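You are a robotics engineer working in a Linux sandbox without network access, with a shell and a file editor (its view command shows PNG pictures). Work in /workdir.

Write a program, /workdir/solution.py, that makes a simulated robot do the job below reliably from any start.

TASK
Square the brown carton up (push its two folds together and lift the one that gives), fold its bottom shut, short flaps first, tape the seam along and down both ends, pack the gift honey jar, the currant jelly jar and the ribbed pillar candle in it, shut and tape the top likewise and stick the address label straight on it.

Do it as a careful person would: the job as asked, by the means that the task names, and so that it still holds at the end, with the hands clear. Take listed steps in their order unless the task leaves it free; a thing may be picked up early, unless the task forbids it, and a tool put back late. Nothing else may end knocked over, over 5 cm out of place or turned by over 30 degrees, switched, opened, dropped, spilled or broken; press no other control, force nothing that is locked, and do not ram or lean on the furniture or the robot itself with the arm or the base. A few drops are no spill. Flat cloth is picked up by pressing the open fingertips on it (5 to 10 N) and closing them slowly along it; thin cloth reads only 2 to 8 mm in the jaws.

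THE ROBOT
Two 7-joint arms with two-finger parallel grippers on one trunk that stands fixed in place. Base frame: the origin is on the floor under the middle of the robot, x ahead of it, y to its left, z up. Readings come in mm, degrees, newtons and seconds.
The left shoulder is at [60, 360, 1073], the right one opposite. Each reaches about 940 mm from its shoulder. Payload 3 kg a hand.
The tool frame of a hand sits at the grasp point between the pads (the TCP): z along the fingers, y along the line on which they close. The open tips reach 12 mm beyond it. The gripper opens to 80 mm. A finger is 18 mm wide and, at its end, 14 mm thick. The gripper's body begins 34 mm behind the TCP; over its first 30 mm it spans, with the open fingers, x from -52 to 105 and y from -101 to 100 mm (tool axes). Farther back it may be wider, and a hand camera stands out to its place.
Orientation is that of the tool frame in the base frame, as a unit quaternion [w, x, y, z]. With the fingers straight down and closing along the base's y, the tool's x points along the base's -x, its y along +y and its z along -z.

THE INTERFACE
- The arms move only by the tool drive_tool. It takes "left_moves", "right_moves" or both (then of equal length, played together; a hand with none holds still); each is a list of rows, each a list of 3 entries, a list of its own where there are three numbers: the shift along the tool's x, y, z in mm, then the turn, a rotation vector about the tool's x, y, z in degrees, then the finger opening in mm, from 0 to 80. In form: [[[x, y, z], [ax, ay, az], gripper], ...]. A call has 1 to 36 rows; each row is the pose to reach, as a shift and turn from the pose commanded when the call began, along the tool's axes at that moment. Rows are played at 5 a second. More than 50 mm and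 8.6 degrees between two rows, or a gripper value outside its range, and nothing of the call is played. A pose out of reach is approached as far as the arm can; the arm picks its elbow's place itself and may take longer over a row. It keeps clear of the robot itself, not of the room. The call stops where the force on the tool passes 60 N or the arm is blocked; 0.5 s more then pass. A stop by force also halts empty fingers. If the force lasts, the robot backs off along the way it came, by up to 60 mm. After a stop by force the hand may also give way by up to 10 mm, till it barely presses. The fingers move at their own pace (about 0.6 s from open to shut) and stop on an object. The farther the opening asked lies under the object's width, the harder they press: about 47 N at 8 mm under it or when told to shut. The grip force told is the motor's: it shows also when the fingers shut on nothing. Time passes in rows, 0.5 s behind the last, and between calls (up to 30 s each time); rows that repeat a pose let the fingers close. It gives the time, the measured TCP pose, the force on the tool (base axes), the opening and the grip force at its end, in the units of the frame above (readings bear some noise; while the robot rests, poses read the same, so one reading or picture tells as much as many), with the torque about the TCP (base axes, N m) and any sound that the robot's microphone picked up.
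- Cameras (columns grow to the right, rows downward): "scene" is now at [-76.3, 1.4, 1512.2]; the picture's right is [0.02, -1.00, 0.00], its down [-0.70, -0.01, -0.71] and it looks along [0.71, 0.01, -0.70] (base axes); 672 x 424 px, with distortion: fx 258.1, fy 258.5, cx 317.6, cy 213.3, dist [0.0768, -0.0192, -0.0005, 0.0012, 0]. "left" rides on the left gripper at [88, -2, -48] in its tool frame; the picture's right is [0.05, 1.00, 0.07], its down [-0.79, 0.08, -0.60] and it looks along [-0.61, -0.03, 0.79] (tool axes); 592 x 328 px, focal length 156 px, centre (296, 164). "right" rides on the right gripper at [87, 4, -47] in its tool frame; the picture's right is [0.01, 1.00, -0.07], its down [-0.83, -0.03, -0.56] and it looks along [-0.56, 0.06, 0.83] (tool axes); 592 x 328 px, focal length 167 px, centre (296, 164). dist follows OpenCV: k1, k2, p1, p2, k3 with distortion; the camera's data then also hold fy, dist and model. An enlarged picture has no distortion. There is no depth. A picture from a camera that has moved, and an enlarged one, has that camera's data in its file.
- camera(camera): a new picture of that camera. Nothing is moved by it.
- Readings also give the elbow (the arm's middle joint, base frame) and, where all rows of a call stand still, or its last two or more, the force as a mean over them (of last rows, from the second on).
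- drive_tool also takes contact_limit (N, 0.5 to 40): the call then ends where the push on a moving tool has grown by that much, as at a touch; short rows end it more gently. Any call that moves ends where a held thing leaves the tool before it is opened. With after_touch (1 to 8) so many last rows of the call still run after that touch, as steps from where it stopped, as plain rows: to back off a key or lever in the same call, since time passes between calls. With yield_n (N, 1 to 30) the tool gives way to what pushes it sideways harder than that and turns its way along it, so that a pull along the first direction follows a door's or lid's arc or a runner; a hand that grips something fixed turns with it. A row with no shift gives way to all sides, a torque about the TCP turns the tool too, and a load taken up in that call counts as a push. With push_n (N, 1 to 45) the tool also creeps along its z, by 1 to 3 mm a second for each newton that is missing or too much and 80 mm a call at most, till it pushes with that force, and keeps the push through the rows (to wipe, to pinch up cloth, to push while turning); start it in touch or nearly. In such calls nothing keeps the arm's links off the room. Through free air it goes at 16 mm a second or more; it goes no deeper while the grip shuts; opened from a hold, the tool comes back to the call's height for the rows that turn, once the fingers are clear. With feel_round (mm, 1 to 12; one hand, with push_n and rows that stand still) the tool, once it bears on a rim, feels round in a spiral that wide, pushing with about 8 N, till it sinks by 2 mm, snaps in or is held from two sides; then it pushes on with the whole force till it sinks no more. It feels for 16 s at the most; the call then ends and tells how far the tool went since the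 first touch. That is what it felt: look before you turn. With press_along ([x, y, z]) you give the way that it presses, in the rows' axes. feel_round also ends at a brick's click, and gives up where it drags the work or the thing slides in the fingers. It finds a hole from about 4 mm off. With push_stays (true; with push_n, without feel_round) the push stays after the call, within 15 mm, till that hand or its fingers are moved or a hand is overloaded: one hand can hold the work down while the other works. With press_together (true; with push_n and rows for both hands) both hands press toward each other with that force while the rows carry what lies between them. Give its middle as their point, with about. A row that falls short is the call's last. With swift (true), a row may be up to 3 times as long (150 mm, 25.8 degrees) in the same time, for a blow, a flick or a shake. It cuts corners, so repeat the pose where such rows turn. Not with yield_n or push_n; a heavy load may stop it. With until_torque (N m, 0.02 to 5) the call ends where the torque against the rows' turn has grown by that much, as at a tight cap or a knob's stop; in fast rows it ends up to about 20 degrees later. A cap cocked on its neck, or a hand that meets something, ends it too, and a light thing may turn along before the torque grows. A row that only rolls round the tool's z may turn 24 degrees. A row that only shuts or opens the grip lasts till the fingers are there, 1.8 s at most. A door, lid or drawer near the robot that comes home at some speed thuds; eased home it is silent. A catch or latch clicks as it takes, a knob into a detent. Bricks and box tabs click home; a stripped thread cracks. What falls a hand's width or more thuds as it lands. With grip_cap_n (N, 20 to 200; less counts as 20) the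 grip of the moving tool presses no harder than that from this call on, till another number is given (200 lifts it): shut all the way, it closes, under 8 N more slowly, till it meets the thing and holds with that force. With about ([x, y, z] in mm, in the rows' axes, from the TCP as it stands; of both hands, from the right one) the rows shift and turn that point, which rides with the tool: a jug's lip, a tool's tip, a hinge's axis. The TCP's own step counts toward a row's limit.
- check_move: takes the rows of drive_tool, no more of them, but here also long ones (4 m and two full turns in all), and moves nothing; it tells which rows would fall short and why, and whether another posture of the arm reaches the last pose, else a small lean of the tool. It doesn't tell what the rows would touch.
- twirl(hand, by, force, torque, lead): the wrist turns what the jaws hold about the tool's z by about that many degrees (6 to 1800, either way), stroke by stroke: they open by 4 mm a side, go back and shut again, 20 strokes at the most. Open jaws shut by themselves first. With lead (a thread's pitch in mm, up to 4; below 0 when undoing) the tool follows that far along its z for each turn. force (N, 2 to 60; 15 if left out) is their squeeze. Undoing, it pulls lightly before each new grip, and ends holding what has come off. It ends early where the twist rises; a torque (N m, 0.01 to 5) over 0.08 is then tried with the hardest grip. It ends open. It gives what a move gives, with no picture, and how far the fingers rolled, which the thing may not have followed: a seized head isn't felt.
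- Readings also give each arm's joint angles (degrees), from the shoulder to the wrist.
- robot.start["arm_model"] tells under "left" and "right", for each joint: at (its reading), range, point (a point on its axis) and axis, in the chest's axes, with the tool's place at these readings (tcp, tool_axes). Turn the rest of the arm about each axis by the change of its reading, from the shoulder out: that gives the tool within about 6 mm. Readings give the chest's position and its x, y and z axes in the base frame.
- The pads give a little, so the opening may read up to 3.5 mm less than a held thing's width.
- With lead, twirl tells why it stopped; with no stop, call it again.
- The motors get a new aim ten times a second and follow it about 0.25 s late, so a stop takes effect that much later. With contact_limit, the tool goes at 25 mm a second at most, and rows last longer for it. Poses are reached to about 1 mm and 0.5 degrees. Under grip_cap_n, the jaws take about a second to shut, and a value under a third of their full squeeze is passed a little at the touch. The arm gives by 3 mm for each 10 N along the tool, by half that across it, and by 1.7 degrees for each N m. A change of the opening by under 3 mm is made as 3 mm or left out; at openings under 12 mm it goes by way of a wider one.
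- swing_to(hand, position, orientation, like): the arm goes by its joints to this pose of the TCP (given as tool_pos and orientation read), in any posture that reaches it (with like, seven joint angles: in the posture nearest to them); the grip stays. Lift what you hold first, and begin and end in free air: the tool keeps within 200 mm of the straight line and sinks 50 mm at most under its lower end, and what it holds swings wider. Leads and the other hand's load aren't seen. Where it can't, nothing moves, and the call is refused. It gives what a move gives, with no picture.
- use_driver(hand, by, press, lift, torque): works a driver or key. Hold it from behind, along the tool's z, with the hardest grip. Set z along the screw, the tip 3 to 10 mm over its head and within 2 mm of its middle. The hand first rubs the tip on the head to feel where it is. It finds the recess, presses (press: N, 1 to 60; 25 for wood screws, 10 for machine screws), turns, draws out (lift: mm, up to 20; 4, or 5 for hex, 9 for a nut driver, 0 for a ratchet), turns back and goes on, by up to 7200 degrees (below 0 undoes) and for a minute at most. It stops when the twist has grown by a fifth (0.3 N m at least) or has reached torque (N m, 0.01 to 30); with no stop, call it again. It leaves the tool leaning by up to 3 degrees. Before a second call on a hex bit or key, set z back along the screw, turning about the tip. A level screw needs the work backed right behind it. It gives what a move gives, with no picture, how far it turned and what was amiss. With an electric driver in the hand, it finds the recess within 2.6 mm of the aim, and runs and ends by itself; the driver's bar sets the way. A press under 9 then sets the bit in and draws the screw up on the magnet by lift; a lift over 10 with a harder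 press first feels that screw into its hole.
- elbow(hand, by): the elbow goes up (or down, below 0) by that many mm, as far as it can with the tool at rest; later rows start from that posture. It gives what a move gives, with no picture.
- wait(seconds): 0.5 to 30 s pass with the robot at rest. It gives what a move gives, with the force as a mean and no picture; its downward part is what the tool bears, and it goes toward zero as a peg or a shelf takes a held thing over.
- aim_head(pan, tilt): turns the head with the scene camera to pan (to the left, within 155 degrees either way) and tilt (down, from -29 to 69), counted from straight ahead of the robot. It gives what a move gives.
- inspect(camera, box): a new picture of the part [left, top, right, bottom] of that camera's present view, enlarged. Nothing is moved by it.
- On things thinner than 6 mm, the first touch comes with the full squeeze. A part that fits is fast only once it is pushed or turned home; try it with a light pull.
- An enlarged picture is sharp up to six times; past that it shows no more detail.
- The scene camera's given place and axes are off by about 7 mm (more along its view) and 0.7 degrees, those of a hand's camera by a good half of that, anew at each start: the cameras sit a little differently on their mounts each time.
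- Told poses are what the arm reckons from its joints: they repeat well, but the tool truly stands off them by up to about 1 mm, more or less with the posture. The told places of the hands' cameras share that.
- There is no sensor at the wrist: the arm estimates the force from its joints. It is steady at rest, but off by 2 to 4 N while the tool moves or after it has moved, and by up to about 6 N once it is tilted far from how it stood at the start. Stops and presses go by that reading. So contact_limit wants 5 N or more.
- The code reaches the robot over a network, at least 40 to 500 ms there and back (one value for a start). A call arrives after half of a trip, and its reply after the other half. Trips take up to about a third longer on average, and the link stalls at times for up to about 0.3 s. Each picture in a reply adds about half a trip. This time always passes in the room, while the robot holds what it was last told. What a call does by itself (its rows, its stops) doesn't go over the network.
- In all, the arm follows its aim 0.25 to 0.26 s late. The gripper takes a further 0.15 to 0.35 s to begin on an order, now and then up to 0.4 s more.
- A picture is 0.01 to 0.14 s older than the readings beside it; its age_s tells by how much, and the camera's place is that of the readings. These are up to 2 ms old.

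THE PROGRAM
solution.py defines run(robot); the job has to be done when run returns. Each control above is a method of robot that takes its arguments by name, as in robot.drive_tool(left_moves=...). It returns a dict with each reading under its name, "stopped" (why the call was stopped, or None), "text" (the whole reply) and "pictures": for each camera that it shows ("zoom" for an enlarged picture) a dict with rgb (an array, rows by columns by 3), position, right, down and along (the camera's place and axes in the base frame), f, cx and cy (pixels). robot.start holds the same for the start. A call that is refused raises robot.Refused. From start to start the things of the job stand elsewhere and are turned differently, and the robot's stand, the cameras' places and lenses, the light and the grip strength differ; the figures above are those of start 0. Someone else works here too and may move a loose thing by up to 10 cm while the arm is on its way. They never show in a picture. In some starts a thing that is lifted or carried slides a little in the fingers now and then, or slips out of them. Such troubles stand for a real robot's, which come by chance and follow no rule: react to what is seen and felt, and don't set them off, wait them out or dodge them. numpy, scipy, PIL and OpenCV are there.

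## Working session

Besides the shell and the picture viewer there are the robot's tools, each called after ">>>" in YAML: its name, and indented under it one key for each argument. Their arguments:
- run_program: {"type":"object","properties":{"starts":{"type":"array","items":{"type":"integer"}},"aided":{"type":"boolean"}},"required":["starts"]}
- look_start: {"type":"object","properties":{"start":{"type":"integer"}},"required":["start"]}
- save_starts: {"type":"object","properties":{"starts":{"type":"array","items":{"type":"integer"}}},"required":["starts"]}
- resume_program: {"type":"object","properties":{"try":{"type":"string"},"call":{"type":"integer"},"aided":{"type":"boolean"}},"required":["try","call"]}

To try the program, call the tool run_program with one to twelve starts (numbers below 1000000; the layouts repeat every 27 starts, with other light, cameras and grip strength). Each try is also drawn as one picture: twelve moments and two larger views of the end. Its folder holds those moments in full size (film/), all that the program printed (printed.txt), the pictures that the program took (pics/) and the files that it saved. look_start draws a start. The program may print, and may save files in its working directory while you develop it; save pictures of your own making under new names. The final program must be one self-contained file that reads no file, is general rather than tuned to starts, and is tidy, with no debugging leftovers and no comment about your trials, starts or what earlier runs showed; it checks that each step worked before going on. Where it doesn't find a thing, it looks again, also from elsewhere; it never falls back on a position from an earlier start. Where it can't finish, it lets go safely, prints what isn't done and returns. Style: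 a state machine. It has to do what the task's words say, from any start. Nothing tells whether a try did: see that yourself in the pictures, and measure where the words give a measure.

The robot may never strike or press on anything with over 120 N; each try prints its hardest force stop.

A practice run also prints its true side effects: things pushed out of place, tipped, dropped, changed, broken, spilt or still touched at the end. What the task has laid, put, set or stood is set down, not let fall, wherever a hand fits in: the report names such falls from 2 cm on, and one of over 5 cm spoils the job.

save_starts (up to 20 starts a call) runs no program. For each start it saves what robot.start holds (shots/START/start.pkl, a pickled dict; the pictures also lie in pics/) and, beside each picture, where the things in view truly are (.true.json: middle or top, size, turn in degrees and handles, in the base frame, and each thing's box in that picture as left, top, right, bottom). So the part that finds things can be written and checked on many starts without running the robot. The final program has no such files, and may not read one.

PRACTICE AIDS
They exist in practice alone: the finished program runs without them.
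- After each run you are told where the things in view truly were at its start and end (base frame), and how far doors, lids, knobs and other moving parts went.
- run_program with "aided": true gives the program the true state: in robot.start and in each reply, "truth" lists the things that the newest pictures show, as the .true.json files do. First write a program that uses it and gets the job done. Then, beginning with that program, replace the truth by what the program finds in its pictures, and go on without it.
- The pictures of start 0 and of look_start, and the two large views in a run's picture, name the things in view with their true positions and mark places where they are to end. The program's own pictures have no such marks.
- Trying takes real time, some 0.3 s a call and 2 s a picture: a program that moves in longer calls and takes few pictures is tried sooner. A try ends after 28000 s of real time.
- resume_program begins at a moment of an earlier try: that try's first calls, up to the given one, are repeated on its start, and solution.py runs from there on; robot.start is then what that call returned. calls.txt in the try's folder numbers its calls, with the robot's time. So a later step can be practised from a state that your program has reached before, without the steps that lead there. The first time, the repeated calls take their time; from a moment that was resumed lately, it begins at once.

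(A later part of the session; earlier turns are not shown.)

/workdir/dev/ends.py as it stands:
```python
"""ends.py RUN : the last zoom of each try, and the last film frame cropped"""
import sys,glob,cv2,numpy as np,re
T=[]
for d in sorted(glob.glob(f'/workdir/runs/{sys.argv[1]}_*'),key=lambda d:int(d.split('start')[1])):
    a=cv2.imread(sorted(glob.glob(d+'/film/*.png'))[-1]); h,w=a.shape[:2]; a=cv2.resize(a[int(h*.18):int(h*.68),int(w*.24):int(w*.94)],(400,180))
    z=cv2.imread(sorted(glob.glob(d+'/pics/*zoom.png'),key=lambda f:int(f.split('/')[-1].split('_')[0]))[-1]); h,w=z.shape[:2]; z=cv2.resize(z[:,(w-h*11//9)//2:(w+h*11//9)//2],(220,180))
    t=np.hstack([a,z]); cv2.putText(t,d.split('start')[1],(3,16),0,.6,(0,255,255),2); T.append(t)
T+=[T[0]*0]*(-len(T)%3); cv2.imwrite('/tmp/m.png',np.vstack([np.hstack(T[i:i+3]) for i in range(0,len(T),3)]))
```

>>> run_program:
  starts: [809780,419008,569620,376181,645982,703362,271032,143234,30994,212521,652195,268925]

```text
start 809780: the program ran to its end; ended at 1615 s after 691 calls; force stops 0; side effects: none; picture: runs/135_start809780/film.png
truly, at the start (base frame, mm): gift honey jar middle [698.0, 276.0, 773.0], turned -157.0 degrees; brown carton inside top [727.0, -155.0, 821.0], turned -102.0 degrees; currant jelly jar middle [675.0, 73.0, 773.0], turned 143.0 degrees; ribbed pillar candle middle [858.0, 214.0, 768.0], turned -48.0 degrees; address label middle [864.0, 42.0, 813.0], turned -89.0 degrees; brown carton back bottom flap middle [647.0, -301.0, 749.0], turned to 0.0 degrees (shut 90.0, open 0.0); parcel string ball middle [747.0, 353.0, 768.0], turned -125.0 degrees; brown carton right bottom flap middle [644.0, -332.0, 742.0], turned to -0.0 degrees (shut 90.0,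 open 0.0); brown carton front bottom flap middle [681.0, -145.0, 740.0], turned to 0.0 degrees (shut 90.0, open 0.0); brown carton left bottom flap middle [692.0, -117.0, 746.0], turned to 0.0 degrees (shut 90.0, open 0.0); brown carton back wall middle [734.0, -320.0, 749.0], turned to 178.0 degrees (shut 90.0, open 0.0); brown carton left wall middle [775.0, -135.0, 746.0], turned to 2.0 degrees (shut 90.0, open 0.0); label feeder middle [890.0, 42.0, 775.0], turned -89.0 degrees
truly, at the end (base frame, mm): brown carton middle [709.0, -83.0, 788.0], turned -28.0 degrees; gift honey jar middle [628.0, -141.0, 780.0], turned -158.0 degrees; brown carton inside top [671.0, -156.0, 746.0], turned -28.0 degrees; currant jelly jar middle [711.0, -186.0, 780.0], turned 142.0 degrees; ribbed pillar candle middle [692.0, -120.0, 771.0], turned -47.0 degrees; address label middle [680.0, -120.0, 838.0], turned -119.0 degrees
truly, parts that move: brown carton back bottom flap turns from 90 (shut) to 0 (open) degrees: 0 at the start, -5.2 to 90.3 on the way, 90 at the end; brown carton right bottom flap turns from 90 (shut) to 0 (open) degrees: -0 at the start, -0 to 113.3 on the way, 89.7 at the end; brown carton front bottom flap turns from 90 (shut) to 0 (open) degrees: 0 at the start, -134.1 to 90.3 on the way, 90 at the end; brown carton left bottom flap turns from 90 (shut) to 0 (open) degrees: 0 at the start, -0.2 to 116.3 on the way, 89.7 at the end; brown carton back wall turns from 90 (shut) to 0 (open) degrees: 178 at the start, 45 to 178 on the way, 91.6 at the end; brown carton left wall turns from 90 (shut) to 0 (open) degrees: 2 at the start, 2 to 135 on the way, 88.4 at the end; brown carton back top flap turns from 90 (shut) to 0 (open) degrees: 0 at the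 start, -131.7 to 90.3 on the way, 90.1 at the end; brown carton left top flap turns from 90 (shut) to 0 (open) degrees: 0 at the start, -42.9 to 101 on the way, 89.9 at the end
Trouble in fetch_gun: stopped in row 7 (right hand): the held thing left the tool; the commanded pose is now the measured one
Trouble in return_gun: a hand met something in its way
Trouble in tape: the gun has slid far out of the jaws
Trouble in check_tape: the seam is not taped all along
The parcel is ready.

start 419008: the program ran to its end; ended at 1839 s after 727 calls; force stops 0; side effects: none; picture: runs/135_start419008/film.png
truly, at the start (base frame, mm): brown carton middle [626.0, -334.0, 740.0], turned -107.0 degrees; gift honey jar middle [644.0, -137.0, 773.0], turned -84.0 degrees; brown carton inside top [586.0, -322.0, 822.0], turned -107.0 degrees; currant jelly jar middle [698.0, 76.0, 773.0], turned 51.0 degrees; ribbed pillar candle middle [610.0, 29.0, 768.0], turned 146.0 degrees; address label middle [808.0, -72.0, 814.0], turned -93.0 degrees; brown carton back bottom flap middle [496.0, -462.0, 750.0], turned to 0.0 degrees (shut 90.0, open 0.0); brown carton front bottom flap middle [541.0, -309.0, 740.0], turned to 0.0 degrees (shut 90.0, open 0.0); brown carton right bottom flap middle [491.0, -492.0, 743.0], turned to -0.0 degrees (shut 90.0, open 0.0); brown carton left bottom flap middle [554.0, -281.0, 747.0], turned to 0.0 degrees (shut 90.0, open 0.0); parcel string ball middle [829.0, 190.0, 768.0], turned -129.0 degrees; brown carton back wall middle [581.0, -487.0, 750.0], turned to 178.0 degrees (shut 90.0, open 0.0); brown carton left wall middle [635.0, -305.0, 747.0], turned to 2.0 degrees (shut 90.0, open 0.0); label feeder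 middle [834.0, -73.0, 776.0], turned -93.0 degrees; brown carton back top flap middle [666.0, -513.0, 750.0], turned to 0.0 degrees (shut 90.0, open 0.0); brown carton front top flap middle [712.0, -359.0, 740.0], turned to 0.0 degrees (shut 90.0, open 0.0)
truly, at the end (base frame, mm): brown carton middle [690.0, -156.0, 788.0], turned -30.0 degrees; gift honey jar middle [690.0, -259.0, 780.0], turned 94.0 degrees; currant jelly jar middle [608.0, -212.0, 780.0], turned 3.0 degrees; ribbed pillar candle middle [672.0, -191.0, 772.0], turned 143.0 degrees; address label middle [665.0, -192.0, 838.0], turned -119.0 degrees
truly, parts that move: brown carton back bottom flap turns from 90 (shut) to 0 (open) degrees: 0 at the start, -3.1 to 90.3 on the way, 90 at the end; brown carton front bottom flap turns from 90 (shut) to 0 (open) degrees: 0 at the start, -135.2 to 90.3 on the way, 90 at the end; brown carton right bottom flap turns from 90 (shut) to 0 (open) degrees: -0 at the start, -0 to 119.1 on the way, 89.7 at the end; brown carton left bottom flap turns from 90 (shut) to 0 (open) degrees: 0 at the start, 0 to 90 on the way, 89.7 at the end; brown carton back wall turns from 90 (shut) to 0 (open) degrees: 178 at the start, 45 to 178 on the way, 91.1 at the end; brown carton left wall turns from 90 (shut) to 0 (open) degrees: 2 at the start, 2 to 135 on the way, 88.9 at the end; brown carton back top flap turns from 90 (shut) to 0 (open) degrees: 0 at the start, -129.5 to 90.3 on the way, 90.1 at the end; brown carton front top flap turns from 90 (shut) to 0 (open) degrees: 0 at the start, -100.4 to 90.3 on the way, 90.2 at the end
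Trouble in fold_short: a hand met something in its way
The parcel is ready.

start 569620: the program ran to its end; ended at 1418 s after 646 calls; force stops 0; side effects: none; picture: runs/135_start569620/film.png
truly, at the start (base frame, mm): brown carton middle [719.0, -215.0, 745.0], turned -92.0 degrees; gift honey jar middle [610.0, 0.0, 779.0], turned -150.0 degrees; brown carton inside top [677.0, -214.0, 827.0], turned -92.0 degrees; currant jelly jar middle [874.0, 180.0, 779.0], turned -144.0 degrees; ribbed pillar candle middle [697.0, 44.0, 774.0], turned -92.0 degrees; address label middle [831.0, 14.0, 819.0], turned -125.0 degrees; brown carton back bottom flap middle [626.0, -372.0, 755.0], turned to 0.0 degrees (shut 90.0, open 0.0); parcel string ball middle [766.0, 198.0, 774.0], turned -38.0 degrees; brown carton front bottom flap middle [630.0, -212.0, 745.0], turned to 0.0 degrees (shut 90.0, open 0.0); brown carton back wall middle [715.0, -375.0, 755.0], turned to 178.0 degrees (shut 90.0, open 0.0); brown carton left bottom flap middle [635.0, -182.0, 752.0], turned to 0.0 degrees (shut 90.0, open 0.0); brown carton left wall middle [720.0, -185.0, 752.0], turned to 2.0 degrees (shut 90.0, open 0.0); brown carton back top flap middle [804.0, -377.0, 755.0], turned to 0.0 degrees (shut 90.0, open 0.0); brown carton front top flap middle [808.0, -217.0, 745.0], turned to 0.0 degrees (shut 90.0, open 0.0); brown carton left top flap middle [805.0, -187.0, 752.0], turned to 0.0 degrees (shut 90.0, open 0.0); label feeder middle [852.0, -1.0, 781.0], turned -125.0 degrees
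truly, at the end (base frame, mm): brown carton middle [717.0, -76.0, 794.0], turned -28.0 degrees; gift honey jar middle [717.0, -181.0, 786.0], turned -162.0 degrees; brown carton inside top [678.0, -148.0, 751.0], turned -28.0 degrees; currant jelly jar middle [634.0, -133.0, 786.0], turned -108.0 degrees; ribbed pillar candle middle [699.0, -112.0, 777.0], turned 74.0 degrees; address label middle [701.0, -116.0, 844.0], turned -117.0 degrees
truly, parts that move: brown carton back bottom flap turns from 90 (shut) to 0 (open) degrees: 0 at the start, -3.6 to 90.3 on the way, 90 at the end; brown carton front bottom flap turns from 90 (shut) to 0 (open) degrees: 0 at the start, -134.9 to 90.3 on the way, 90 at the end; brown carton back wall turns from 90 (shut) to 0 (open) degrees: 178 at the start, 45 to 178 on the way, 91.4 at the end; brown carton left bottom flap turns from 90 (shut) to 0 (open) degrees: 0 at the start, -0.7 to 115.8 on the way, 89.7 at the end; brown carton left wall turns from 90 (shut) to 0 (open) degrees: 2 at the start, 2 to 135 on the way, 88.6 at the end; brown carton back top flap turns from 90 (shut) to 0 (open) degrees: 0 at the start, -135.4 to 90.3 on the way, 90.1 at the end; brown carton front top flap turns from 90 (shut) to 0 (open) degrees: 0 at the start, -98.5 to 90.3 on the way, 90.2 at the end; brown carton left top flap turns from 90 (shut) to 0 (open) degrees: 0 at the start, -32.5 to 101 on the way, 89.9 at the end
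Trouble in clear_way: stopped in row 4 (left hand): the held thing left the tool; the commanded pose is now the measured one
Trouble in fetch_gun: stopped in row 8 (right hand): the held thing left the tool; the commanded pose is now the measured one
The parcel is ready.

start 376181: the program ran to its end; ended at 1367 s after 630 calls; force stops 0; side effects: none; picture: runs/135_start376181/film.png
truly, at the start (base frame, mm): brown carton middle [726.0, -113.0, 740.0], turned -81.0 degrees; gift honey jar middle [709.0, 127.0, 773.0], turned -62.0 degrees; brown carton inside top [685.0, -119.0, 821.0], turned -81.0 degrees; currant jelly jar middle [751.0, 348.0, 773.0], turned -91.0 degrees; ribbed pillar candle middle [637.0, 105.0, 768.0], turned -123.0 degrees; address label middle [871.0, 158.0, 813.0], turned -89.0 degrees; brown carton front bottom flap middle [638.0, -126.0, 740.0], turned to 0.0 degrees (shut 90.0, open 0.0); brown carton back bottom flap middle [663.0, -284.0, 749.0], turned to 0.0 degrees (shut 90.0, open 0.0); brown carton left bottom flap middle [638.0, -96.0, 746.0], turned to 0.0 degrees (shut 90.0, open 0.0); brown carton left wall middle [722.0, -83.0, 746.0], turned to 2.0 degrees (shut 90.0, open 0.0); brown carton back wall middle [750.0, -271.0, 749.0], turned to 178.0 degrees (shut 90.0, open 0.0); parcel string ball middle [750.0, 455.0, 768.0], turned -117.0 degrees; brown carton left top flap middle [806.0, -70.0, 746.0], turned to 0.0 degrees (shut 90.0, open 0.0); brown carton front top flap middle [814.0, -99.0, 740.0], turned to 0.0 degrees (shut 90.0, open 0.0); brown carton back top flap middle [838.0, -257.0, 749.0], turned to 0.0 degrees (shut 90.0, open 0.0); label feeder middle [897.0, 159.0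, 775.0], turned -89.0 degrees
truly, at the end (base frame, mm): brown carton middle [738.0, -79.0, 788.0], turned -25.0 degrees; gift honey jar middle [744.0, -183.0, 780.0], turned 123.0 degrees; brown carton inside top [703.0, -153.0, 746.0], turned -25.0 degrees; currant jelly jar middle [660.0, -142.0, 780.0], turned -89.0 degrees; ribbed pillar candle middle [721.0, -114.0, 771.0], turned -124.0 degrees; address label middle [716.0, -117.0, 838.0], turned -116.0 degrees
truly, parts that move: brown carton front bottom flap turns from 90 (shut) to 0 (open) degrees: 0 at the start, -134.1 to 90.3 on the way, 90 at the end; brown carton back bottom flap turns from 90 (shut) to 0 (open) degrees: 0 at the start, -4.9 to 90.3 on the way, 90 at the end; brown carton left bottom flap turns from 90 (shut) to 0 (open) degrees: 0 at the start, -0.3 to 116.7 on the way, 89.7 at the end; brown carton left wall turns from 90 (shut) to 0 (open) degrees: 2 at the start, 2 to 135 on the way, 88.6 at the end; brown carton back wall turns from 90 (shut) to 0 (open) degrees: 178 at the start, 45 to 178 on the way, 91.4 at the end; brown carton left top flap turns from 90 (shut) to 0 (open) degrees: 0 at the start, -40.5 to 101 on the way, 89.9 at the end; brown carton front top flap turns from 90 (shut) to 0 (open) degrees: 0 at the start, -97.4 to 90.3 on the way, 90.2 at the end; brown carton back top flap turns from 90 (shut) to 0 (open) degrees: 0 at the start, -133.1 to 90.3 on the way, 90.1 at the end
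The parcel is ready.

start 645982: the program ran to its end; ended at 1323 s after 584 calls; force stops 0; side effects: none; picture: runs/135_start645982/film.png
truly, at the start (base frame, mm): brown carton middle [686.0, -234.0, 750.0], turned -86.0 degrees; gift honey jar middle [621.0, -4.0, 783.0], turned 41.0 degrees; brown carton inside top [644.0, -236.0, 832.0], turned -86.0 degrees; currant jelly jar middle [726.0, -41.0, 783.0], turned -114.0 degrees; ribbed pillar candle middle [714.0, 130.0, 778.0], turned -4.0 degrees; address label middle [861.0, 44.0, 823.0], turned -103.0 degrees; brown carton left bottom flap middle [600.0, -209.0, 757.0], turned to 0.0 degrees (shut 90.0, open 0.0); brown carton front bottom flap middle [598.0, -239.0, 750.0], turned to 0.0 degrees (shut 90.0, open 0.0); brown carton back bottom flap middle [608.0, -399.0, 759.0], turned to 0.0 degrees (shut 90.0, open 0.0); brown carton left wall middle [684.0, -204.0, 757.0], turned to 2.0 degrees (shut 90.0, open 0.0); parcel string ball middle [784.0, 296.0, 778.0], turned -75.0 degrees; brown carton back wall middle [696.0, -393.0, 759.0], turned to 178.0 degrees (shut 90.0, open 0.0); brown carton left top flap middle [769.0, -198.0, 757.0], turned to 0.0 degrees (shut 90.0, open 0.0); brown carton front top flap middle [775.0, -228.0, 750.0], turned to 0.0 degrees (shut 90.0, open 0.0); brown carton back top flap middle [785.0, -387.0, 759.0], turned to 0.0 degrees (shut 90.0, open 0.0); label feeder middle [886.0, 38.0, 786.0], turned -103.0 degrees
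truly, at the end (base frame, mm): brown carton middle [711.0, -82.0, 798.0], turned -30.0 degrees; gift honey jar middle [710.0, -184.0, 790.0], turned 40.0 degrees; brown carton inside top [670.0, -153.0, 756.0], turned -30.0 degrees; currant jelly jar middle [627.0, -139.0, 790.0], turned -115.0 degrees; ribbed pillar candle middle [693.0, -117.0, 782.0], turned -4.0 degrees; address label middle [680.0, -118.0, 848.0], turned -121.0 degrees
truly, parts that move: brown carton left bottom flap turns from 90 (shut) to 0 (open) degrees: 0 at the start, -1.1 to 112.8 on the way, 89.7 at the end; brown carton front bottom flap turns from 90 (shut) to 0 (open) degrees: 0 at the start, -135.9 to 90.3 on the way, 90 at the end; brown carton back bottom flap turns from 90 (shut) to 0 (open) degrees: 0 at the start, -4.2 to 90.3 on the way, 90 at the end; brown carton left wall turns from 90 (shut) to 0 (open) degrees: 2 at the start, 2 to 135 on the way, 88.5 at the end; brown carton back wall turns from 90 (shut) to 0 (open) degrees: 178 at the start, 45 to 178 on the way, 91.5 at the end; brown carton left top flap turns from 90 (shut) to 0 (open) degrees: 0 at the start, -40.5 to 101 on the way, 89.9 at the end; brown carton front top flap turns from 90 (shut) to 0 (open) degrees: 0 at the start, -99.2 to 90.3 on the way, 90.2 at the end; brown carton back top flap turns from 90 (shut) to 0 (open) degrees: 0 at the start, -131.3 to 90.3 on the way, 90.1 at the end
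The parcel is ready.

start 703362: the program ran to its end; ended at 914 s after 435 calls; force stops 0; side effects: parcel candle was dropped, not set down; picture: runs/135_start703362/film.png
truly, at the start (base frame, mm): brown carton middle [629.0, -263.0, 749.0], turned -63.0 degrees; gift honey jar middle [785.0, 79.0, 782.0], turned -113.0 degrees; brown carton inside top [591.0, -281.0, 831.0], turned -63.0 degrees; currant jelly jar middle [586.0, -28.0, 782.0], turned 139.0 degrees; ribbed pillar candle middle [683.0, 98.0, 777.0], turned 156.0 degrees; address label middle [793.0, -45.0, 822.0], turned -93.0 degrees; parcel string ball middle [728.0, 262.0, 777.0], turned -65.0 degrees; brown carton left bottom flap middle [539.0, -274.0, 756.0], turned to 0.0 degrees (shut 90.0, open 0.0); brown carton front bottom flap middle [549.0, -302.0, 749.0], turned to 0.0 degrees (shut 90.0, open 0.0); brown carton left wall middle [615.0, -236.0, 756.0], turned to 2.0 degrees (shut 90.0, open 0.0); brown carton back bottom flap middle [621.0, -445.0, 759.0], turned to 0.0 degrees (shut 90.0, open 0.0); brown carton left top flap middle [691.0, -198.0, 756.0], turned to 0.0 degrees (shut 90.0, open 0.0); label feeder middle [819.0, -46.0, 785.0], turned -93.0 degrees
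truly, at the end (base frame, mm): brown carton middle [701.0, -99.0, 797.0], turned -28.0 degrees; gift honey jar middle [785.0, 79.0, 782.0], turned -113.0 degrees; brown carton inside top [663.0, -171.0, 755.0], turned -28.0 degrees; currant jelly jar middle [700.0, -206.0, 789.0], turned 138.0 degrees; ribbed pillar candle middle [759.0, -409.0, 771.0], turned -105.0 degrees; address label middle [793.0, -45.0, 822.0], turned -93.0 degrees
truly, parts that move: brown carton left bottom flap turns from 90 (shut) to 0 (open) degrees: 0 at the start, -0.8 to 113.2 on the way, 89.7 at the end; brown carton front bottom flap turns from 90 (shut) to 0 (open) degrees: 0 at the start, -135.2 to 90.3 on the way, 90 at the end; brown carton left wall turns from 90 (shut) to 0 (open) degrees: 2 at the start, 2 to 135 on the way, 87.6 at the end; brown carton back bottom flap turns from 90 (shut) to 0 (open) degrees: 0 at the start, -6.2 to 90.3 on the way, 90 at the end; brown carton left top flap turns from 90 (shut) to 0 (open) degrees: 0 at the start, -40.3 to 21.6 on the way, -17.5 at the end; brown carton front top flap turns from 90 (shut) to 0 (open) degrees: 0 at the start, -97.6 to 3.3 on the way, -49.7 at the end; brown carton back wall turns from 90 (shut) to 0 (open) degrees: 178 at the start, 45 to 178 on the way, 92.4 at the end; brown carton back top flap turns from 90 (shut) to 0 (open) degrees: 0 at the start, -133.4 to 2.7 on the way, -69.7 at the end
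Trouble in pack: the pillar candle does not stand where it was set down
Trouble in pack: a hand met something in its way
Trouble in pack: a hand met something in its way
Trouble in find_good: the pillar candle is not to be seen, standing or lying
Trouble in find_good: the pillar candle is not to be seen, standing or lying
Trouble in find_good: the pillar candle is not to be seen, standing or lying
Not done: packing, taping its top, labelling

start 271032: the program ran to its end; ended at 1579 s after 656 calls; force stops 0; side effects: none; picture: runs/135_start271032/film.png
truly, at the start (base frame, mm): brown carton middle [716.0, -392.0, 748.0], turned -71.0 degrees; gift honey jar middle [776.0, 47.0, 782.0], turned 165.0 degrees; brown carton inside top [677.0, -405.0, 830.0], turned -71.0 degrees; currant jelly jar middle [683.0, 2.0, 782.0], turned 177.0 degrees; ribbed pillar candle middle [695.0, -139.0, 777.0], turned 160.0 degrees; address label middle [871.0, -102.0, 822.0], turned -94.0 degrees; brown carton left bottom flap middle [626.0, -391.0, 755.0], turned to 0.0 degrees (shut 90.0, open 0.0); brown carton front bottom flap middle [632.0, -420.0, 748.0], turned to 0.0 degrees (shut 90.0, open 0.0); brown carton left wall middle [707.0, -363.0, 755.0], turned to 2.0 degrees (shut 90.0, open 0.0); parcel string ball middle [876.0, 200.0, 777.0], turned -80.0 degrees
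truly, at the end (base frame, mm): brown carton middle [692.0, -160.0, 796.0], turned -29.0 degrees; gift honey jar middle [608.0, -219.0, 789.0], turned 75.0 degrees; brown carton inside top [653.0, -232.0, 754.0], turned -29.0 degrees; currant jelly jar middle [693.0, -263.0, 789.0], turned 177.0 degrees; ribbed pillar candle middle [675.0, -196.0, 780.0], turned 161.0 degrees; address label middle [668.0, -197.0, 847.0], turned -119.0 degrees
truly, parts that move: brown carton left bottom flap turns from 90 (shut) to 0 (open) degrees: 0 at the start, 0 to 114.4 on the way, 89.7 at the end; brown carton front bottom flap turns from 90 (shut) to 0 (open) degrees: 0 at the start, -134.8 to 90.3 on the way, 90 at the end; brown carton left wall turns from 90 (shut) to 0 (open) degrees: 2 at the start, 2 to 135 on the way, 88.1 at the end; brown carton left top flap turns from 90 (shut) to 0 (open) degrees: 0 at the start, -42.2 to 101 on the way, 89.9 at the end; brown carton front top flap turns from 90 (shut) to 0 (open) degrees: 0 at the start, -100.3 to 90.3 on the way, 90.2 at the end; brown carton back bottom flap turns from 90 (shut) to 0 (open) degrees: 0 at the start, -4 to 90.3 on the way, 90 at the end; brown carton back wall turns from 90 (shut) to 0 (open) degrees: 178 at the start, 45 to 178 on the way, 91.9 at the end; brown carton back top flap turns from 90 (shut) to 0 (open) degrees: 0 at the start, -135.2 to 90.3 on the way, 90.1 at the end
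The parcel is ready.

start 143234: the program ran to its end; ended at 1501 s after 628 calls; force stops 0; side effects: none; picture: runs/135_start143234/film.png
truly, at the start (base frame, mm): brown carton middle [739.0, -136.0, 751.0], turned -81.0 degrees; gift honey jar middle [715.0, 217.0, 784.0], turned 152.0 degrees; brown carton inside top [698.0, -143.0, 832.0], turned -81.0 degrees; currant jelly jar middle [624.0, 158.0, 784.0], turned 143.0 degrees; ribbed pillar candle middle [646.0, 60.0, 779.0], turned 127.0 degrees; address label middle [863.0, 175.0, 824.0], turned -101.0 degrees; brown carton back bottom flap middle [677.0, -308.0, 760.0], turned to 0.0 degrees (shut 90.0, open 0.0); brown carton front bottom flap middle [652.0, -150.0, 751.0], turned to 0.0 degrees (shut 90.0, open 0.0); brown carton left bottom flap middle [651.0, -120.0, 757.0], turned to 0.0 degrees (shut 90.0, open 0.0); brown carton back wall middle [765.0, -294.0, 760.0], turned to 178.0 degrees (shut 90.0, open 0.0); brown carton left wall middle [734.0, -106.0, 757.0], turned to 2.0 degrees (shut 90.0, open 0.0); red tape gun middle [733.0, -505.0, 778.0], turned 4.0 degrees; brown carton back top flap middle [853.0, -279.0, 760.0], turned to 0.0 degrees (shut 90.0, open 0.0); brown carton front top flap middle [827.0, -122.0, 751.0], turned to 0.0 degrees (shut 90.0, open 0.0); brown carton left top flap middle [818.0, -93.0, 757.0], turned to 0.0 degrees (shut 90.0, open 0.0); label feeder middle [888.0, 170.0, 786.0], turned -101.0 degrees
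truly, at the end (base frame, mm): brown carton middle [715.0, -77.0, 799.0], turned -29.0 degrees; gift honey jar middle [716.0, -178.0, 791.0], turned -28.0 degrees; brown carton inside top [675.0, -148.0, 757.0], turned -29.0 degrees; currant jelly jar middle [633.0, -135.0, 791.0], turned 144.0 degrees; ribbed pillar candle middle [699.0, -112.0, 782.0], turned 128.0 degrees; address label middle [686.0, -111.0, 849.0], turned -119.0 degrees
truly, parts that move: brown carton back bottom flap turns from 90 (shut) to 0 (open) degrees: 0 at the start, -4.1 to 90.3 on the way, 90 at the end; brown carton front bottom flap turns from 90 (shut) to 0 (open) degrees: 0 at the start, -135.7 to 90.3 on the way, 90 at the end; brown carton left bottom flap turns from 90 (shut) to 0 (open) degrees: 0 at the start, -0.2 to 115.9 on the way, 89.7 at the end; brown carton back wall turns from 90 (shut) to 0 (open) degrees: 178 at the start, 45 to 178 on the way, 91.8 at the end; brown carton left wall turns from 90 (shut) to 0 (open) degrees: 2 at the start, 2 to 135 on the way, 88.2 at the end; brown carton back top flap turns from 90 (shut) to 0 (open) degrees: 0 at the start, -132.3 to 90.3 on the way, 90.1 at the end; brown carton front top flap turns from 90 (shut) to 0 (open) degrees: 0 at the start, -98.7 to 90.3 on the way, 90.2 at the end; brown carton left top flap turns from 90 (shut) to 0 (open) degrees: 0 at the start, -40.2 to 101 on the way, 89.9 at the end
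Trouble in clear_way: stopped in row 4 (left hand): the held thing left the tool; the commanded pose is now the measured one
The parcel is ready.

start 30994: the program ran to its end; ended at 1326 s after 589 calls; force stops 0; side effects: none; picture: runs/135_start30994/film.png
truly, at the start (base frame, mm): brown carton middle [688.0, -150.0, 746.0], turned -84.0 degrees; gift honey jar middle [641.0, 241.0, 779.0], turned 21.0 degrees; brown carton inside top [646.0, -155.0, 828.0], turned -84.0 degrees; currant jelly jar middle [572.0, 112.0, 779.0], turned 30.0 degrees; ribbed pillar candle middle [659.0, 75.0, 774.0], turned -4.0 degrees; address label middle [806.0, 36.0, 820.0], turned -96.0 degrees; brown carton back bottom flap middle [617.0, -319.0, 756.0], turned to 0.0 degrees (shut 90.0, open 0.0); brown carton front bottom flap middle [599.0, -160.0, 746.0], turned to 0.0 degrees (shut 90.0, open 0.0); brown carton left bottom flap middle [600.0, -130.0, 753.0], turned to 0.0 degrees (shut 90.0, open 0.0); brown carton right bottom flap middle [624.0, -349.0, 749.0], turned to -0.0 degrees (shut 90.0, open 0.0); brown carton back wall middle [705.0, -309.0, 756.0], turned to 178.0 degrees (shut 90.0, open 0.0); brown carton left wall middle [684.0, -120.0, 753.0], turned to 2.0 degrees (shut 90.0, open 0.0); parcel string ball middle [745.0, 290.0, 775.0], turned -150.0 degrees; brown carton back top flap middle [794.0, -299.0, 756.0], turned to 0.0 degrees (shut 90.0, open 0.0); brown carton left top flap middle [769.0, -111.0, 753.0], turned to 0.0 degrees (shut 90.0, open 0.0); brown carton front top flap middle [776.0, -140.0, 746.0], turned to 0.0 degrees (shut 90.0, open 0.0)
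truly, at the end (base frame, mm): brown carton middle [719.0, -76.0, 794.0], turned -31.0 degrees; gift honey jar middle [636.0, -130.0, 787.0], turned 20.0 degrees; brown carton inside top [678.0, -146.0, 752.0], turned -31.0 degrees; currant jelly jar middle [720.0, -179.0, 787.0], turned 28.0 degrees; ribbed pillar candle middle [701.0, -112.0, 778.0], turned 40.0 degrees; address label middle [691.0, -110.0, 844.0], turned -120.0 degrees
truly, parts that move: brown carton back bottom flap turns from 90 (shut) to 0 (open) degrees: 0 at the start, -4.7 to 90.3 on the way, 90 at the end; brown carton front bottom flap turns from 90 (shut) to 0 (open) degrees: 0 at the start, -135.9 to 90.3 on the way, 90 at the end; brown carton left bottom flap turns from 90 (shut) to 0 (open) degrees: 0 at the start, -0.4 to 119.1 on the way, 89.7 at the end; brown carton right bottom flap turns from 90 (shut) to 0 (open) degrees: -0 at the start, -0 to 113.4 on the way, 89.7 at the end; brown carton back wall turns from 90 (shut) to 0 (open) degrees: 178 at the start, 45 to 178 on the way, 92 at the end; brown carton left wall turns from 90 (shut) to 0 (open) degrees: 2 at the start, 2 to 135 on the way, 88 at the end; brown carton back top flap turns from 90 (shut) to 0 (open) degrees: 0 at the start, -133.6 to 90.3 on the way, 90.1 at the end; brown carton left top flap turns from 90 (shut) to 0 (open) degrees: 0 at the start, -41.8 to 101 on the way, 89.9 at the end
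The parcel is ready.

start 212521: the program ran to its end; ended at 1469 s after 659 calls; force stops 0; side effects: none; picture: runs/135_start212521/film.png
truly, at the start (base frame, mm): gift honey jar middle [625.0, 153.0, 775.0], turned -2.0 degrees; brown carton inside top [665.0, -223.0, 823.0], turned -73.0 degrees; currant jelly jar middle [647.0, 36.0, 775.0], turned -65.0 degrees; ribbed pillar candle middle [747.0, 154.0, 770.0], turned -5.0 degrees; address label middle [799.0, 15.0, 815.0], turned -82.0 degrees; brown carton left bottom flap middle [615.0, -207.0, 748.0], turned to 0.0 degrees (shut 90.0, open 0.0); brown carton front bottom flap middle [620.0, -237.0, 742.0], turned to 0.0 degrees (shut 90.0, open 0.0); brown carton back bottom flap middle [668.0, -390.0, 751.0], turned to 0.0 degrees (shut 90.0, open 0.0); brown carton left wall middle [696.0, -182.0, 748.0], turned to 2.0 degrees (shut 90.0, open 0.0); brown carton back wall middle [753.0, -363.0, 751.0], turned to 178.0 degrees (shut 90.0, open 0.0); brown carton left top flap middle [777.0, -156.0, 748.0], turned to 0.0 degrees (shut 90.0, open 0.0); brown carton front top flap middle [790.0, -184.0, 742.0], turned to 0.0 degrees (shut 90.0, open 0.0); brown carton back top flap middle [838.0, -336.0, 751.0], turned to 0.0 degrees (shut 90.0, open 0.0)
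truly, at the end (base frame, mm): brown carton middle [706.0, -116.0, 790.0], turned -30.0 degrees; gift honey jar middle [706.0, -218.0, 782.0], turned 122.0 degrees; brown carton inside top [665.0, -188.0, 748.0], turned -30.0 degrees; currant jelly jar middle [622.0, -172.0, 782.0], turned -67.0 degrees; ribbed pillar candle middle [689.0, -154.0, 773.0], turned -7.0 degrees; address label middle [685.0, -155.0, 840.0], turned -120.0 degrees
truly, parts that move: brown carton left bottom flap turns from 90 (shut) to 0 (open) degrees: 0 at the start, -0.6 to 118.5 on the way, 89.7 at the end; brown carton front bottom flap turns from 90 (shut) to 0 (open) degrees: 0 at the start, -135.4 to 90.3 on the way, 90 at the end; brown carton back bottom flap turns from 90 (shut) to 0 (open) degrees: 0 at the start, -4.2 to 90.3 on the way, 90 at the end; brown carton left wall turns from 90 (shut) to 0 (open) degrees: 2 at the start, 2 to 135 on the way, 88.6 at the end; brown carton back wall turns from 90 (shut) to 0 (open) degrees: 178 at the start, 45 to 178 on the way, 91.4 at the end; brown carton left top flap turns from 90 (shut) to 0 (open) degrees: 0 at the start, -40.4 to 101 on the way, 89.9 at the end; brown carton front top flap turns from 90 (shut) to 0 (open) degrees: 0 at the start, -99.4 to 90.3 on the way, 90.2 at the end; brown carton back top flap turns from 90 (shut) to 0 (open) degrees: 0 at the start, -132 to 90.3 on the way, 90.1 at the end
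Trouble in clear_way: the honey jar is not in the jaws
The parcel is ready.

start 652195: the program ran to its end; ended at 1259 s after 597 calls; force stops 0; side effects: none; picture: runs/135_start652195/film.png
truly, at the start (base frame, mm): gift honey jar middle [816.0, 256.0, 775.0], turned 81.0 degrees; brown carton inside top [709.0, -101.0, 823.0], turned -85.0 degrees; currant jelly jar middle [730.0, 106.0, 775.0], turned -149.0 degrees; ribbed pillar candle middle [603.0, 277.0, 770.0], turned 88.0 degrees; address label middle [827.0, 146.0, 815.0], turned -86.0 degrees; parcel string ball middle [783.0, 366.0, 770.0], turned -69.0 degrees; brown carton back bottom flap middle [676.0, -265.0, 751.0], turned to 0.0 degrees (shut 90.0, open 0.0); brown carton front bottom flap middle [662.0, -105.0, 741.0], turned to 0.0 degrees (shut 90.0, open 0.0); brown carton left bottom flap middle [663.0, -75.0, 748.0], turned to 0.0 degrees (shut 90.0, open 0.0); brown carton right bottom flap middle [682.0, -294.0, 744.0], turned to -0.0 degrees (shut 90.0, open 0.0); brown carton back wall middle [764.0, -257.0, 751.0], turned to 178.0 degrees (shut 90.0, open 0.0); brown carton left wall middle [748.0, -68.0, 748.0], turned to 2.0 degrees (shut 90.0, open 0.0)
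truly, at the end (base frame, mm): brown carton middle [733.0, -80.0, 790.0], turned -29.0 degrees; gift honey jar middle [731.0, -181.0, 782.0], turned -99.0 degrees; brown carton inside top [694.0, -152.0, 747.0], turned -29.0 degrees; currant jelly jar middle [651.0, -138.0, 782.0], turned -149.0 degrees; ribbed pillar candle middle [715.0, -115.0, 773.0], turned 89.0 degrees; address label middle [706.0, -119.0, 840.0], turned -119.0 degrees
truly, parts that move: brown carton back bottom flap turns from 90 (shut) to 0 (open) degrees: 0 at the start, -5.1 to 90.3 on the way, 90 at the end; brown carton front bottom flap turns from 90 (shut) to 0 (open) degrees: 0 at the start, -135.2 to 90.3 on the way, 90 at the end; brown carton left bottom flap turns from 90 (shut) to 0 (open) degrees: 0 at the start, -1.2 to 114.5 on the way, 89.7 at the end; brown carton right bottom flap turns from 90 (shut) to 0 (open) degrees: -0 at the start, -0 to 111.8 on the way, 89.7 at the end; brown carton back wall turns from 90 (shut) to 0 (open) degrees: 178 at the start, 45 to 178 on the way, 91.6 at the end; brown carton left wall turns from 90 (shut) to 0 (open) degrees: 2 at the start, 2 to 135 on the way, 88.4 at the end; brown carton left top flap turns from 90 (shut) to 0 (open) degrees: 0 at the start, -42.3 to 101 on the way, 89.9 at the end; brown carton back top flap turns from 90 (shut) to 0 (open) degrees: 0 at the start, -134.8 to 90.3 on the way, 90.1 at the end
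The parcel is ready.

start 268925: the program ran to its end; ended at 1410 s after 655 calls; force stops 0; side effects: none; picture: runs/135_start268925/film.png
truly, at the start (base frame, mm): brown carton middle [770.0, -205.0, 750.0], turned -103.0 degrees; gift honey jar middle [814.0, 135.0, 783.0], turned 177.0 degrees; brown carton inside top [729.0, -196.0, 831.0], turned -103.0 degrees; currant jelly jar middle [656.0, 23.0, 783.0], turned 64.0 degrees; ribbed pillar candle middle [703.0, 75.0, 778.0], turned -101.0 degrees; address label middle [830.0, 26.0, 823.0], turned -85.0 degrees; brown carton back bottom flap middle [648.0, -341.0, 759.0], turned to 0.0 degrees (shut 90.0, open 0.0); parcel string ball middle [796.0, 331.0, 778.0], turned -116.0 degrees; brown carton right bottom flap middle [645.0, -372.0, 752.0], turned to -0.0 degrees (shut 90.0, open 0.0); brown carton back wall middle [735.0, -361.0, 759.0], turned to 178.0 degrees (shut 90.0, open 0.0); brown carton front bottom flap middle [684.0, -185.0, 750.0], turned to 0.0 degrees (shut 90.0, open 0.0); brown carton left bottom flap middle [694.0, -157.0, 756.0], turned to 0.0 degrees (shut 90.0, open 0.0); brown carton back top flap middle [821.0, -381.0, 759.0], turned to 0.0 degrees (shut 90.0, open 0.0); brown carton left wall middle [777.0, -176.0, 756.0], turned to 2.0 degrees (shut 90.0, open 0.0); label feeder middle [856.0, 28.0, 785.0], turned -85.0 degrees; brown carton front top flap middle [857.0, -225.0, 750.0], turned to 0.0 degrees (shut 90.0, open 0.0)
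truly, at the end (base frame, mm): brown carton middle [723.0, -82.0, 798.0], turned -31.0 degrees; gift honey jar middle [640.0, -138.0, 790.0], turned 176.0 degrees; brown carton inside top [682.0, -153.0, 756.0], turned -31.0 degrees; currant jelly jar middle [718.0, -182.0, 790.0], turned -113.0 degrees; ribbed pillar candle middle [706.0, -118.0, 781.0], turned -103.0 degrees; address label middle [703.0, -121.0, 848.0], turned -120.0 degrees
truly, parts that move: brown carton back bottom flap turns from 90 (shut) to 0 (open) degrees: 0 at the start, -6.7 to 90.3 on the way, 90 at the end; brown carton right bottom flap turns from 90 (shut) to 0 (open) degrees: -0 at the start, -0 to 117.2 on the way, 89.7 at the end; brown carton back wall turns from 90 (shut) to 0 (open) degrees: 178 at the start, 45 to 178 on the way, 91.4 at the end; brown carton front bottom flap turns from 90 (shut) to 0 (open) degrees: 0 at the start, -133.2 to 90.3 on the way, 90 at the end; brown carton left bottom flap turns from 90 (shut) to 0 (open) degrees: 0 at the start, -0.3 to 115.8 on the way, 89.7 at the end; brown carton back top flap turns from 90 (shut) to 0 (open) degrees: 0 at the start, -128.8 to 90.3 on the way, 90.1 at the end; brown carton left wall turns from 90 (shut) to 0 (open) degrees: 2 at the start, 2 to 135 on the way, 88.6 at the end; brown carton front top flap turns from 90 (shut) to 0 (open) degrees: 0 at the start, -98.2 to 90.3 on the way, 90.2 at the end
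The parcel is ready.
```

```bash
cd /workdir/dev; python ends.py 135; cp /tmp/m.png /tmp/ends.png; sed -n '335,436p' ../runs/135_start703362/calls.txt | awk '{printf "%s:%s ", $1, substr($4,1,2)}'; echo; ls ../runs/135_start703362/pics | grep png | tail -42 | tr '\n' ' '; ls ../runs/135_start703362
```

```text
335:dr 336:dr 337:dr 338:dr 339:in 340:dr 341:dr 342:sw 343:in 344:in 345:dr 346:sw 347:dr 348:in 349:dr 350:dr 351:dr 352:dr 353:dr 354:dr 355:dr 356:dr 357:dr 358:in 359:dr 360:dr 361:in 362:dr 363:dr 364:in 365:dr 366:dr 367:in 368:wa 369:dr 370:dr 371:dr 372:sw 373:in 374:dr 375:in 376:dr 377:in 378:in 379:sw 380:dr 381:in 382:dr 383:wa 384:dr 385:dr 386:dr 387:sw 388:in 389:dr 390:in 391:dr 392:in 393:in 394:sw 395:dr 396:in 397:dr 398:wa 399:dr 400:dr 401:dr 402:sw 403:in 404:dr 405:in 406:dr 407:in 408:dr 409:in 410:dr 411:wa 412:dr 413:dr 414:in 415:dr 416:in 417:dr 418:in 419:dr 420:in 421:dr 422:wa 423:dr 424:dr 425:in 426:dr 427:in 428:dr 429:in 430:dr 431:in 432:dr 433:wa 434:dr 435:dr 
316_zoom.png 345_zoom.png 346_zoom.png 347_zoom.png 348_zoom.png 353_zoom.png 363_zoom.png 367_zoom.png 368_zoom.png 369_zoom.png 370_zoom.png 375_zoom.png 385_zoom.png 389_zoom.png 390_zoom.png 394_zoom.png 405_zoom.png 408_zoom.png 411_zoom.png 414_zoom.png 420_zoom.png 423_zoom.png 425_zoom.png 426_zoom.png 429_zoom.png 436_zoom.png 438_zoom.png 440_zoom.png 441_zoom.png 445_zoom.png 452_zoom.png 454_zoom.png 456_zoom.png 458_zoom.png 463_zoom.png 465_zoom.png 467_zoom.png 470_zoom.png 475_zoom.png 477_zoom.png 479_zoom.png 481_zoom.png calls.txt
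film
film.png
pics
printed.txt
solution.py
```

View /tmp/ends.png

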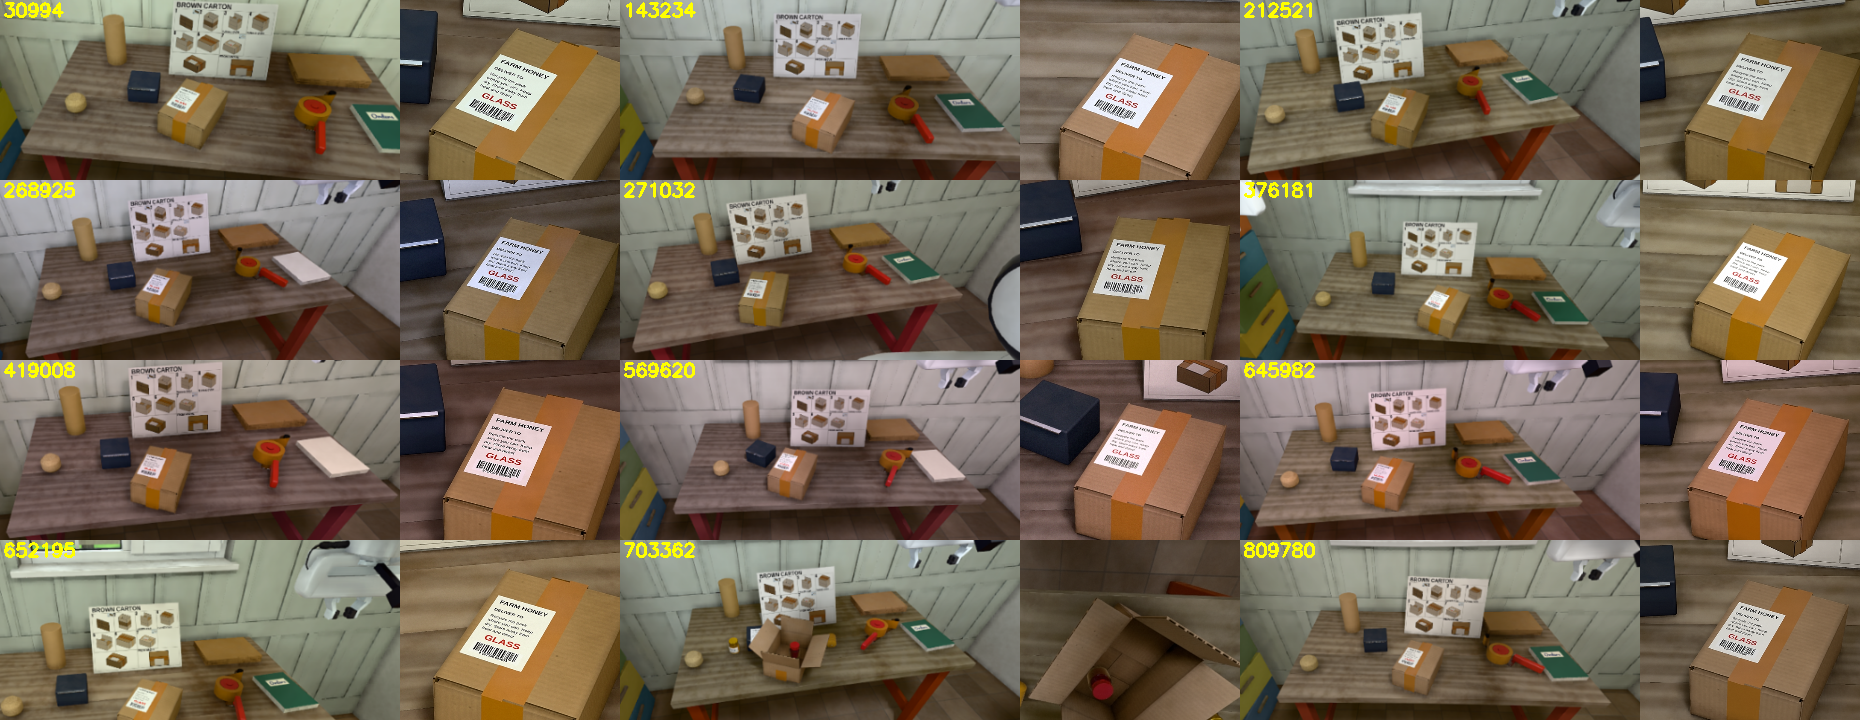

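```bash
cd /workdir/dev; P=../runs/135_start703362/pics; python mont.py -c 4 -w 440 $(for n in 385 394 405 408 411 414 420 423 429 436 445 452; do echo $P/${n}_zoom.png; done); sed -n 198,209p src/60_job.py; grep -n -A24 "^def carry_script" src/50_scripts.py; grep -n "Good(" src/35_things.py; grep -n -A8 "^class Good" src/35_things.py; grep -n -A14 "def jaws" src/30_bot.py
```

```text
/workdir/runs/135_start212521 (1760, 795) ['385_zoom.png', '394_zoom.png', '405_zoom.png', '408_zoom.png', '411_zoom.png', '414_zoom.png', '420_zoom.png', '423_zoom.png', '429_zoom.png', '436_zoom.png', '445_zoom.png', '452_zoom.png']
    def part_with(self, hand, good, place, leave):
        """Takes the open hand off a good, and strips the good off on the ground if it comes up with a finger."""
        down = self.bot.aim[hand]
        for deeper in (3, 7, 12, 16):
            self.bot.go(hand, down.up(-deeper), step=5, contact_limit=12)
            self.bot.both(leave, step=12, hold=2)
            with suppress(Trouble):
                self.eyes.good_near(good, place, 18, (), hand)
                self.goods[good] = place
                return
        raise Trouble(f"the {good.name} does not stand where it was set down")

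279:def carry_script(hand, good, place, goal, yaw, spin, lift, lean=0):
280-    """A hand whose camera points to yaw takes a good from above, and carries it to goal, turning it by spin.
281-
282-    With a lean, toward its camera or away from it, it first draws the good out from under what overhangs it.
283-    """
284-    start = Pose(place + Z * good.grip, outreach(hand, place) @ axes(leaning(heading(yaw), lean), x=heading(yaw)), 0)
285-    clear, end = start.by(heading(yaw) * 1.6 * lean), Pose(goal + Z * good.grip, turn(Z, spin) @ start.R, 0)
286-    midway = Pose((clear.p + end.p) / 2, turn(Z, spin / 2) @ start.R, 0)
287-    return {"approach": only(hand, [clear.by(-start.R[:, 2] * 40 + Z * 80).jaws(80), clear.up(60).jaws(80)]),
288-            "reach": only(hand, [clear.up(30 - abs(lean) / 2).jaws(66), start.jaws(66)]),
289-            "lift": only(hand, [start.up(6), clear.up(15)]),
290-            "carry": only(hand, [clear.up(lift), midway.up(lift), end.up(lift)]),
291-            "lower": only(hand, [end.up(14)]),
292-            "leave": only(hand, [end.up(40).jaws(62)])}
293-
294-
295-def righting_script(hand, good, fallen, lean, yaw):
296-    """A hand that leans toward the top of a fallen good takes it, swings it upright and turns it by yaw.
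297-
298-    Of fallen, c is the middle and u points to the top.
299-    """
300-    R = axes(leaning(fallen.u, lean), x=fallen.u * np.sign(45 - lean))
301-    grasp = Pose.touching(fallen.at(8), R, (0, 0, 5), 0)
302-    end = Pose.touching(fallen.at(up=good.top / 2 + 8 - good.body), turn(Z, yaw) @ turn(fallen.v, -90) @ R, 5 * Z, 0)
303-    before, after = (pose.by(-pose.R[:, 2] * 60).jaws(80) for pose in (grasp, end))
64:GOODS = HONEY, JELLY, CANDLE = (Good("honey jar", 22, 70, 66, 25), Good("jelly jar", 22, 70, 66, 25),
65:                                Good("pillar candle", 23.5, 55, 56, 23.5))
55:class Good:
56-    """A thing to pack: the radius and height of its round top, the height of the grip, the radius of its body."""
57-    name: str
58-    radius: float
59-    top: float
60-    grip: float
61-    body: float
62-
63-
130:    def jaws(self, hand, gap, **options):
131-        self.go(hand, self.aim[hand].jaws(gap), hold=4, **options)
132-
133-    def touch(self, hand, by, limit=5):
134-        """Feels its way along a shift till it touches something. Tells whether it did."""
135-        return self.shift(hand, by, step=3, contact_limit=limit)
136-
137-    def bear(self, hand, push):
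138-        """Presses down on what the hand already touches, till it does so with this force."""
139-        for _ in range(7):
140-            missing = push - self.force(hand)[2]
141-            if abs(missing) < 4:
142-                return
143-            self.shift(hand, -Z * np.clip(0.35 * missing, -4, 6), step=3, hold=2)
144-        raise Trouble(f"the {hand} hand finds nothing firm to press on")
```

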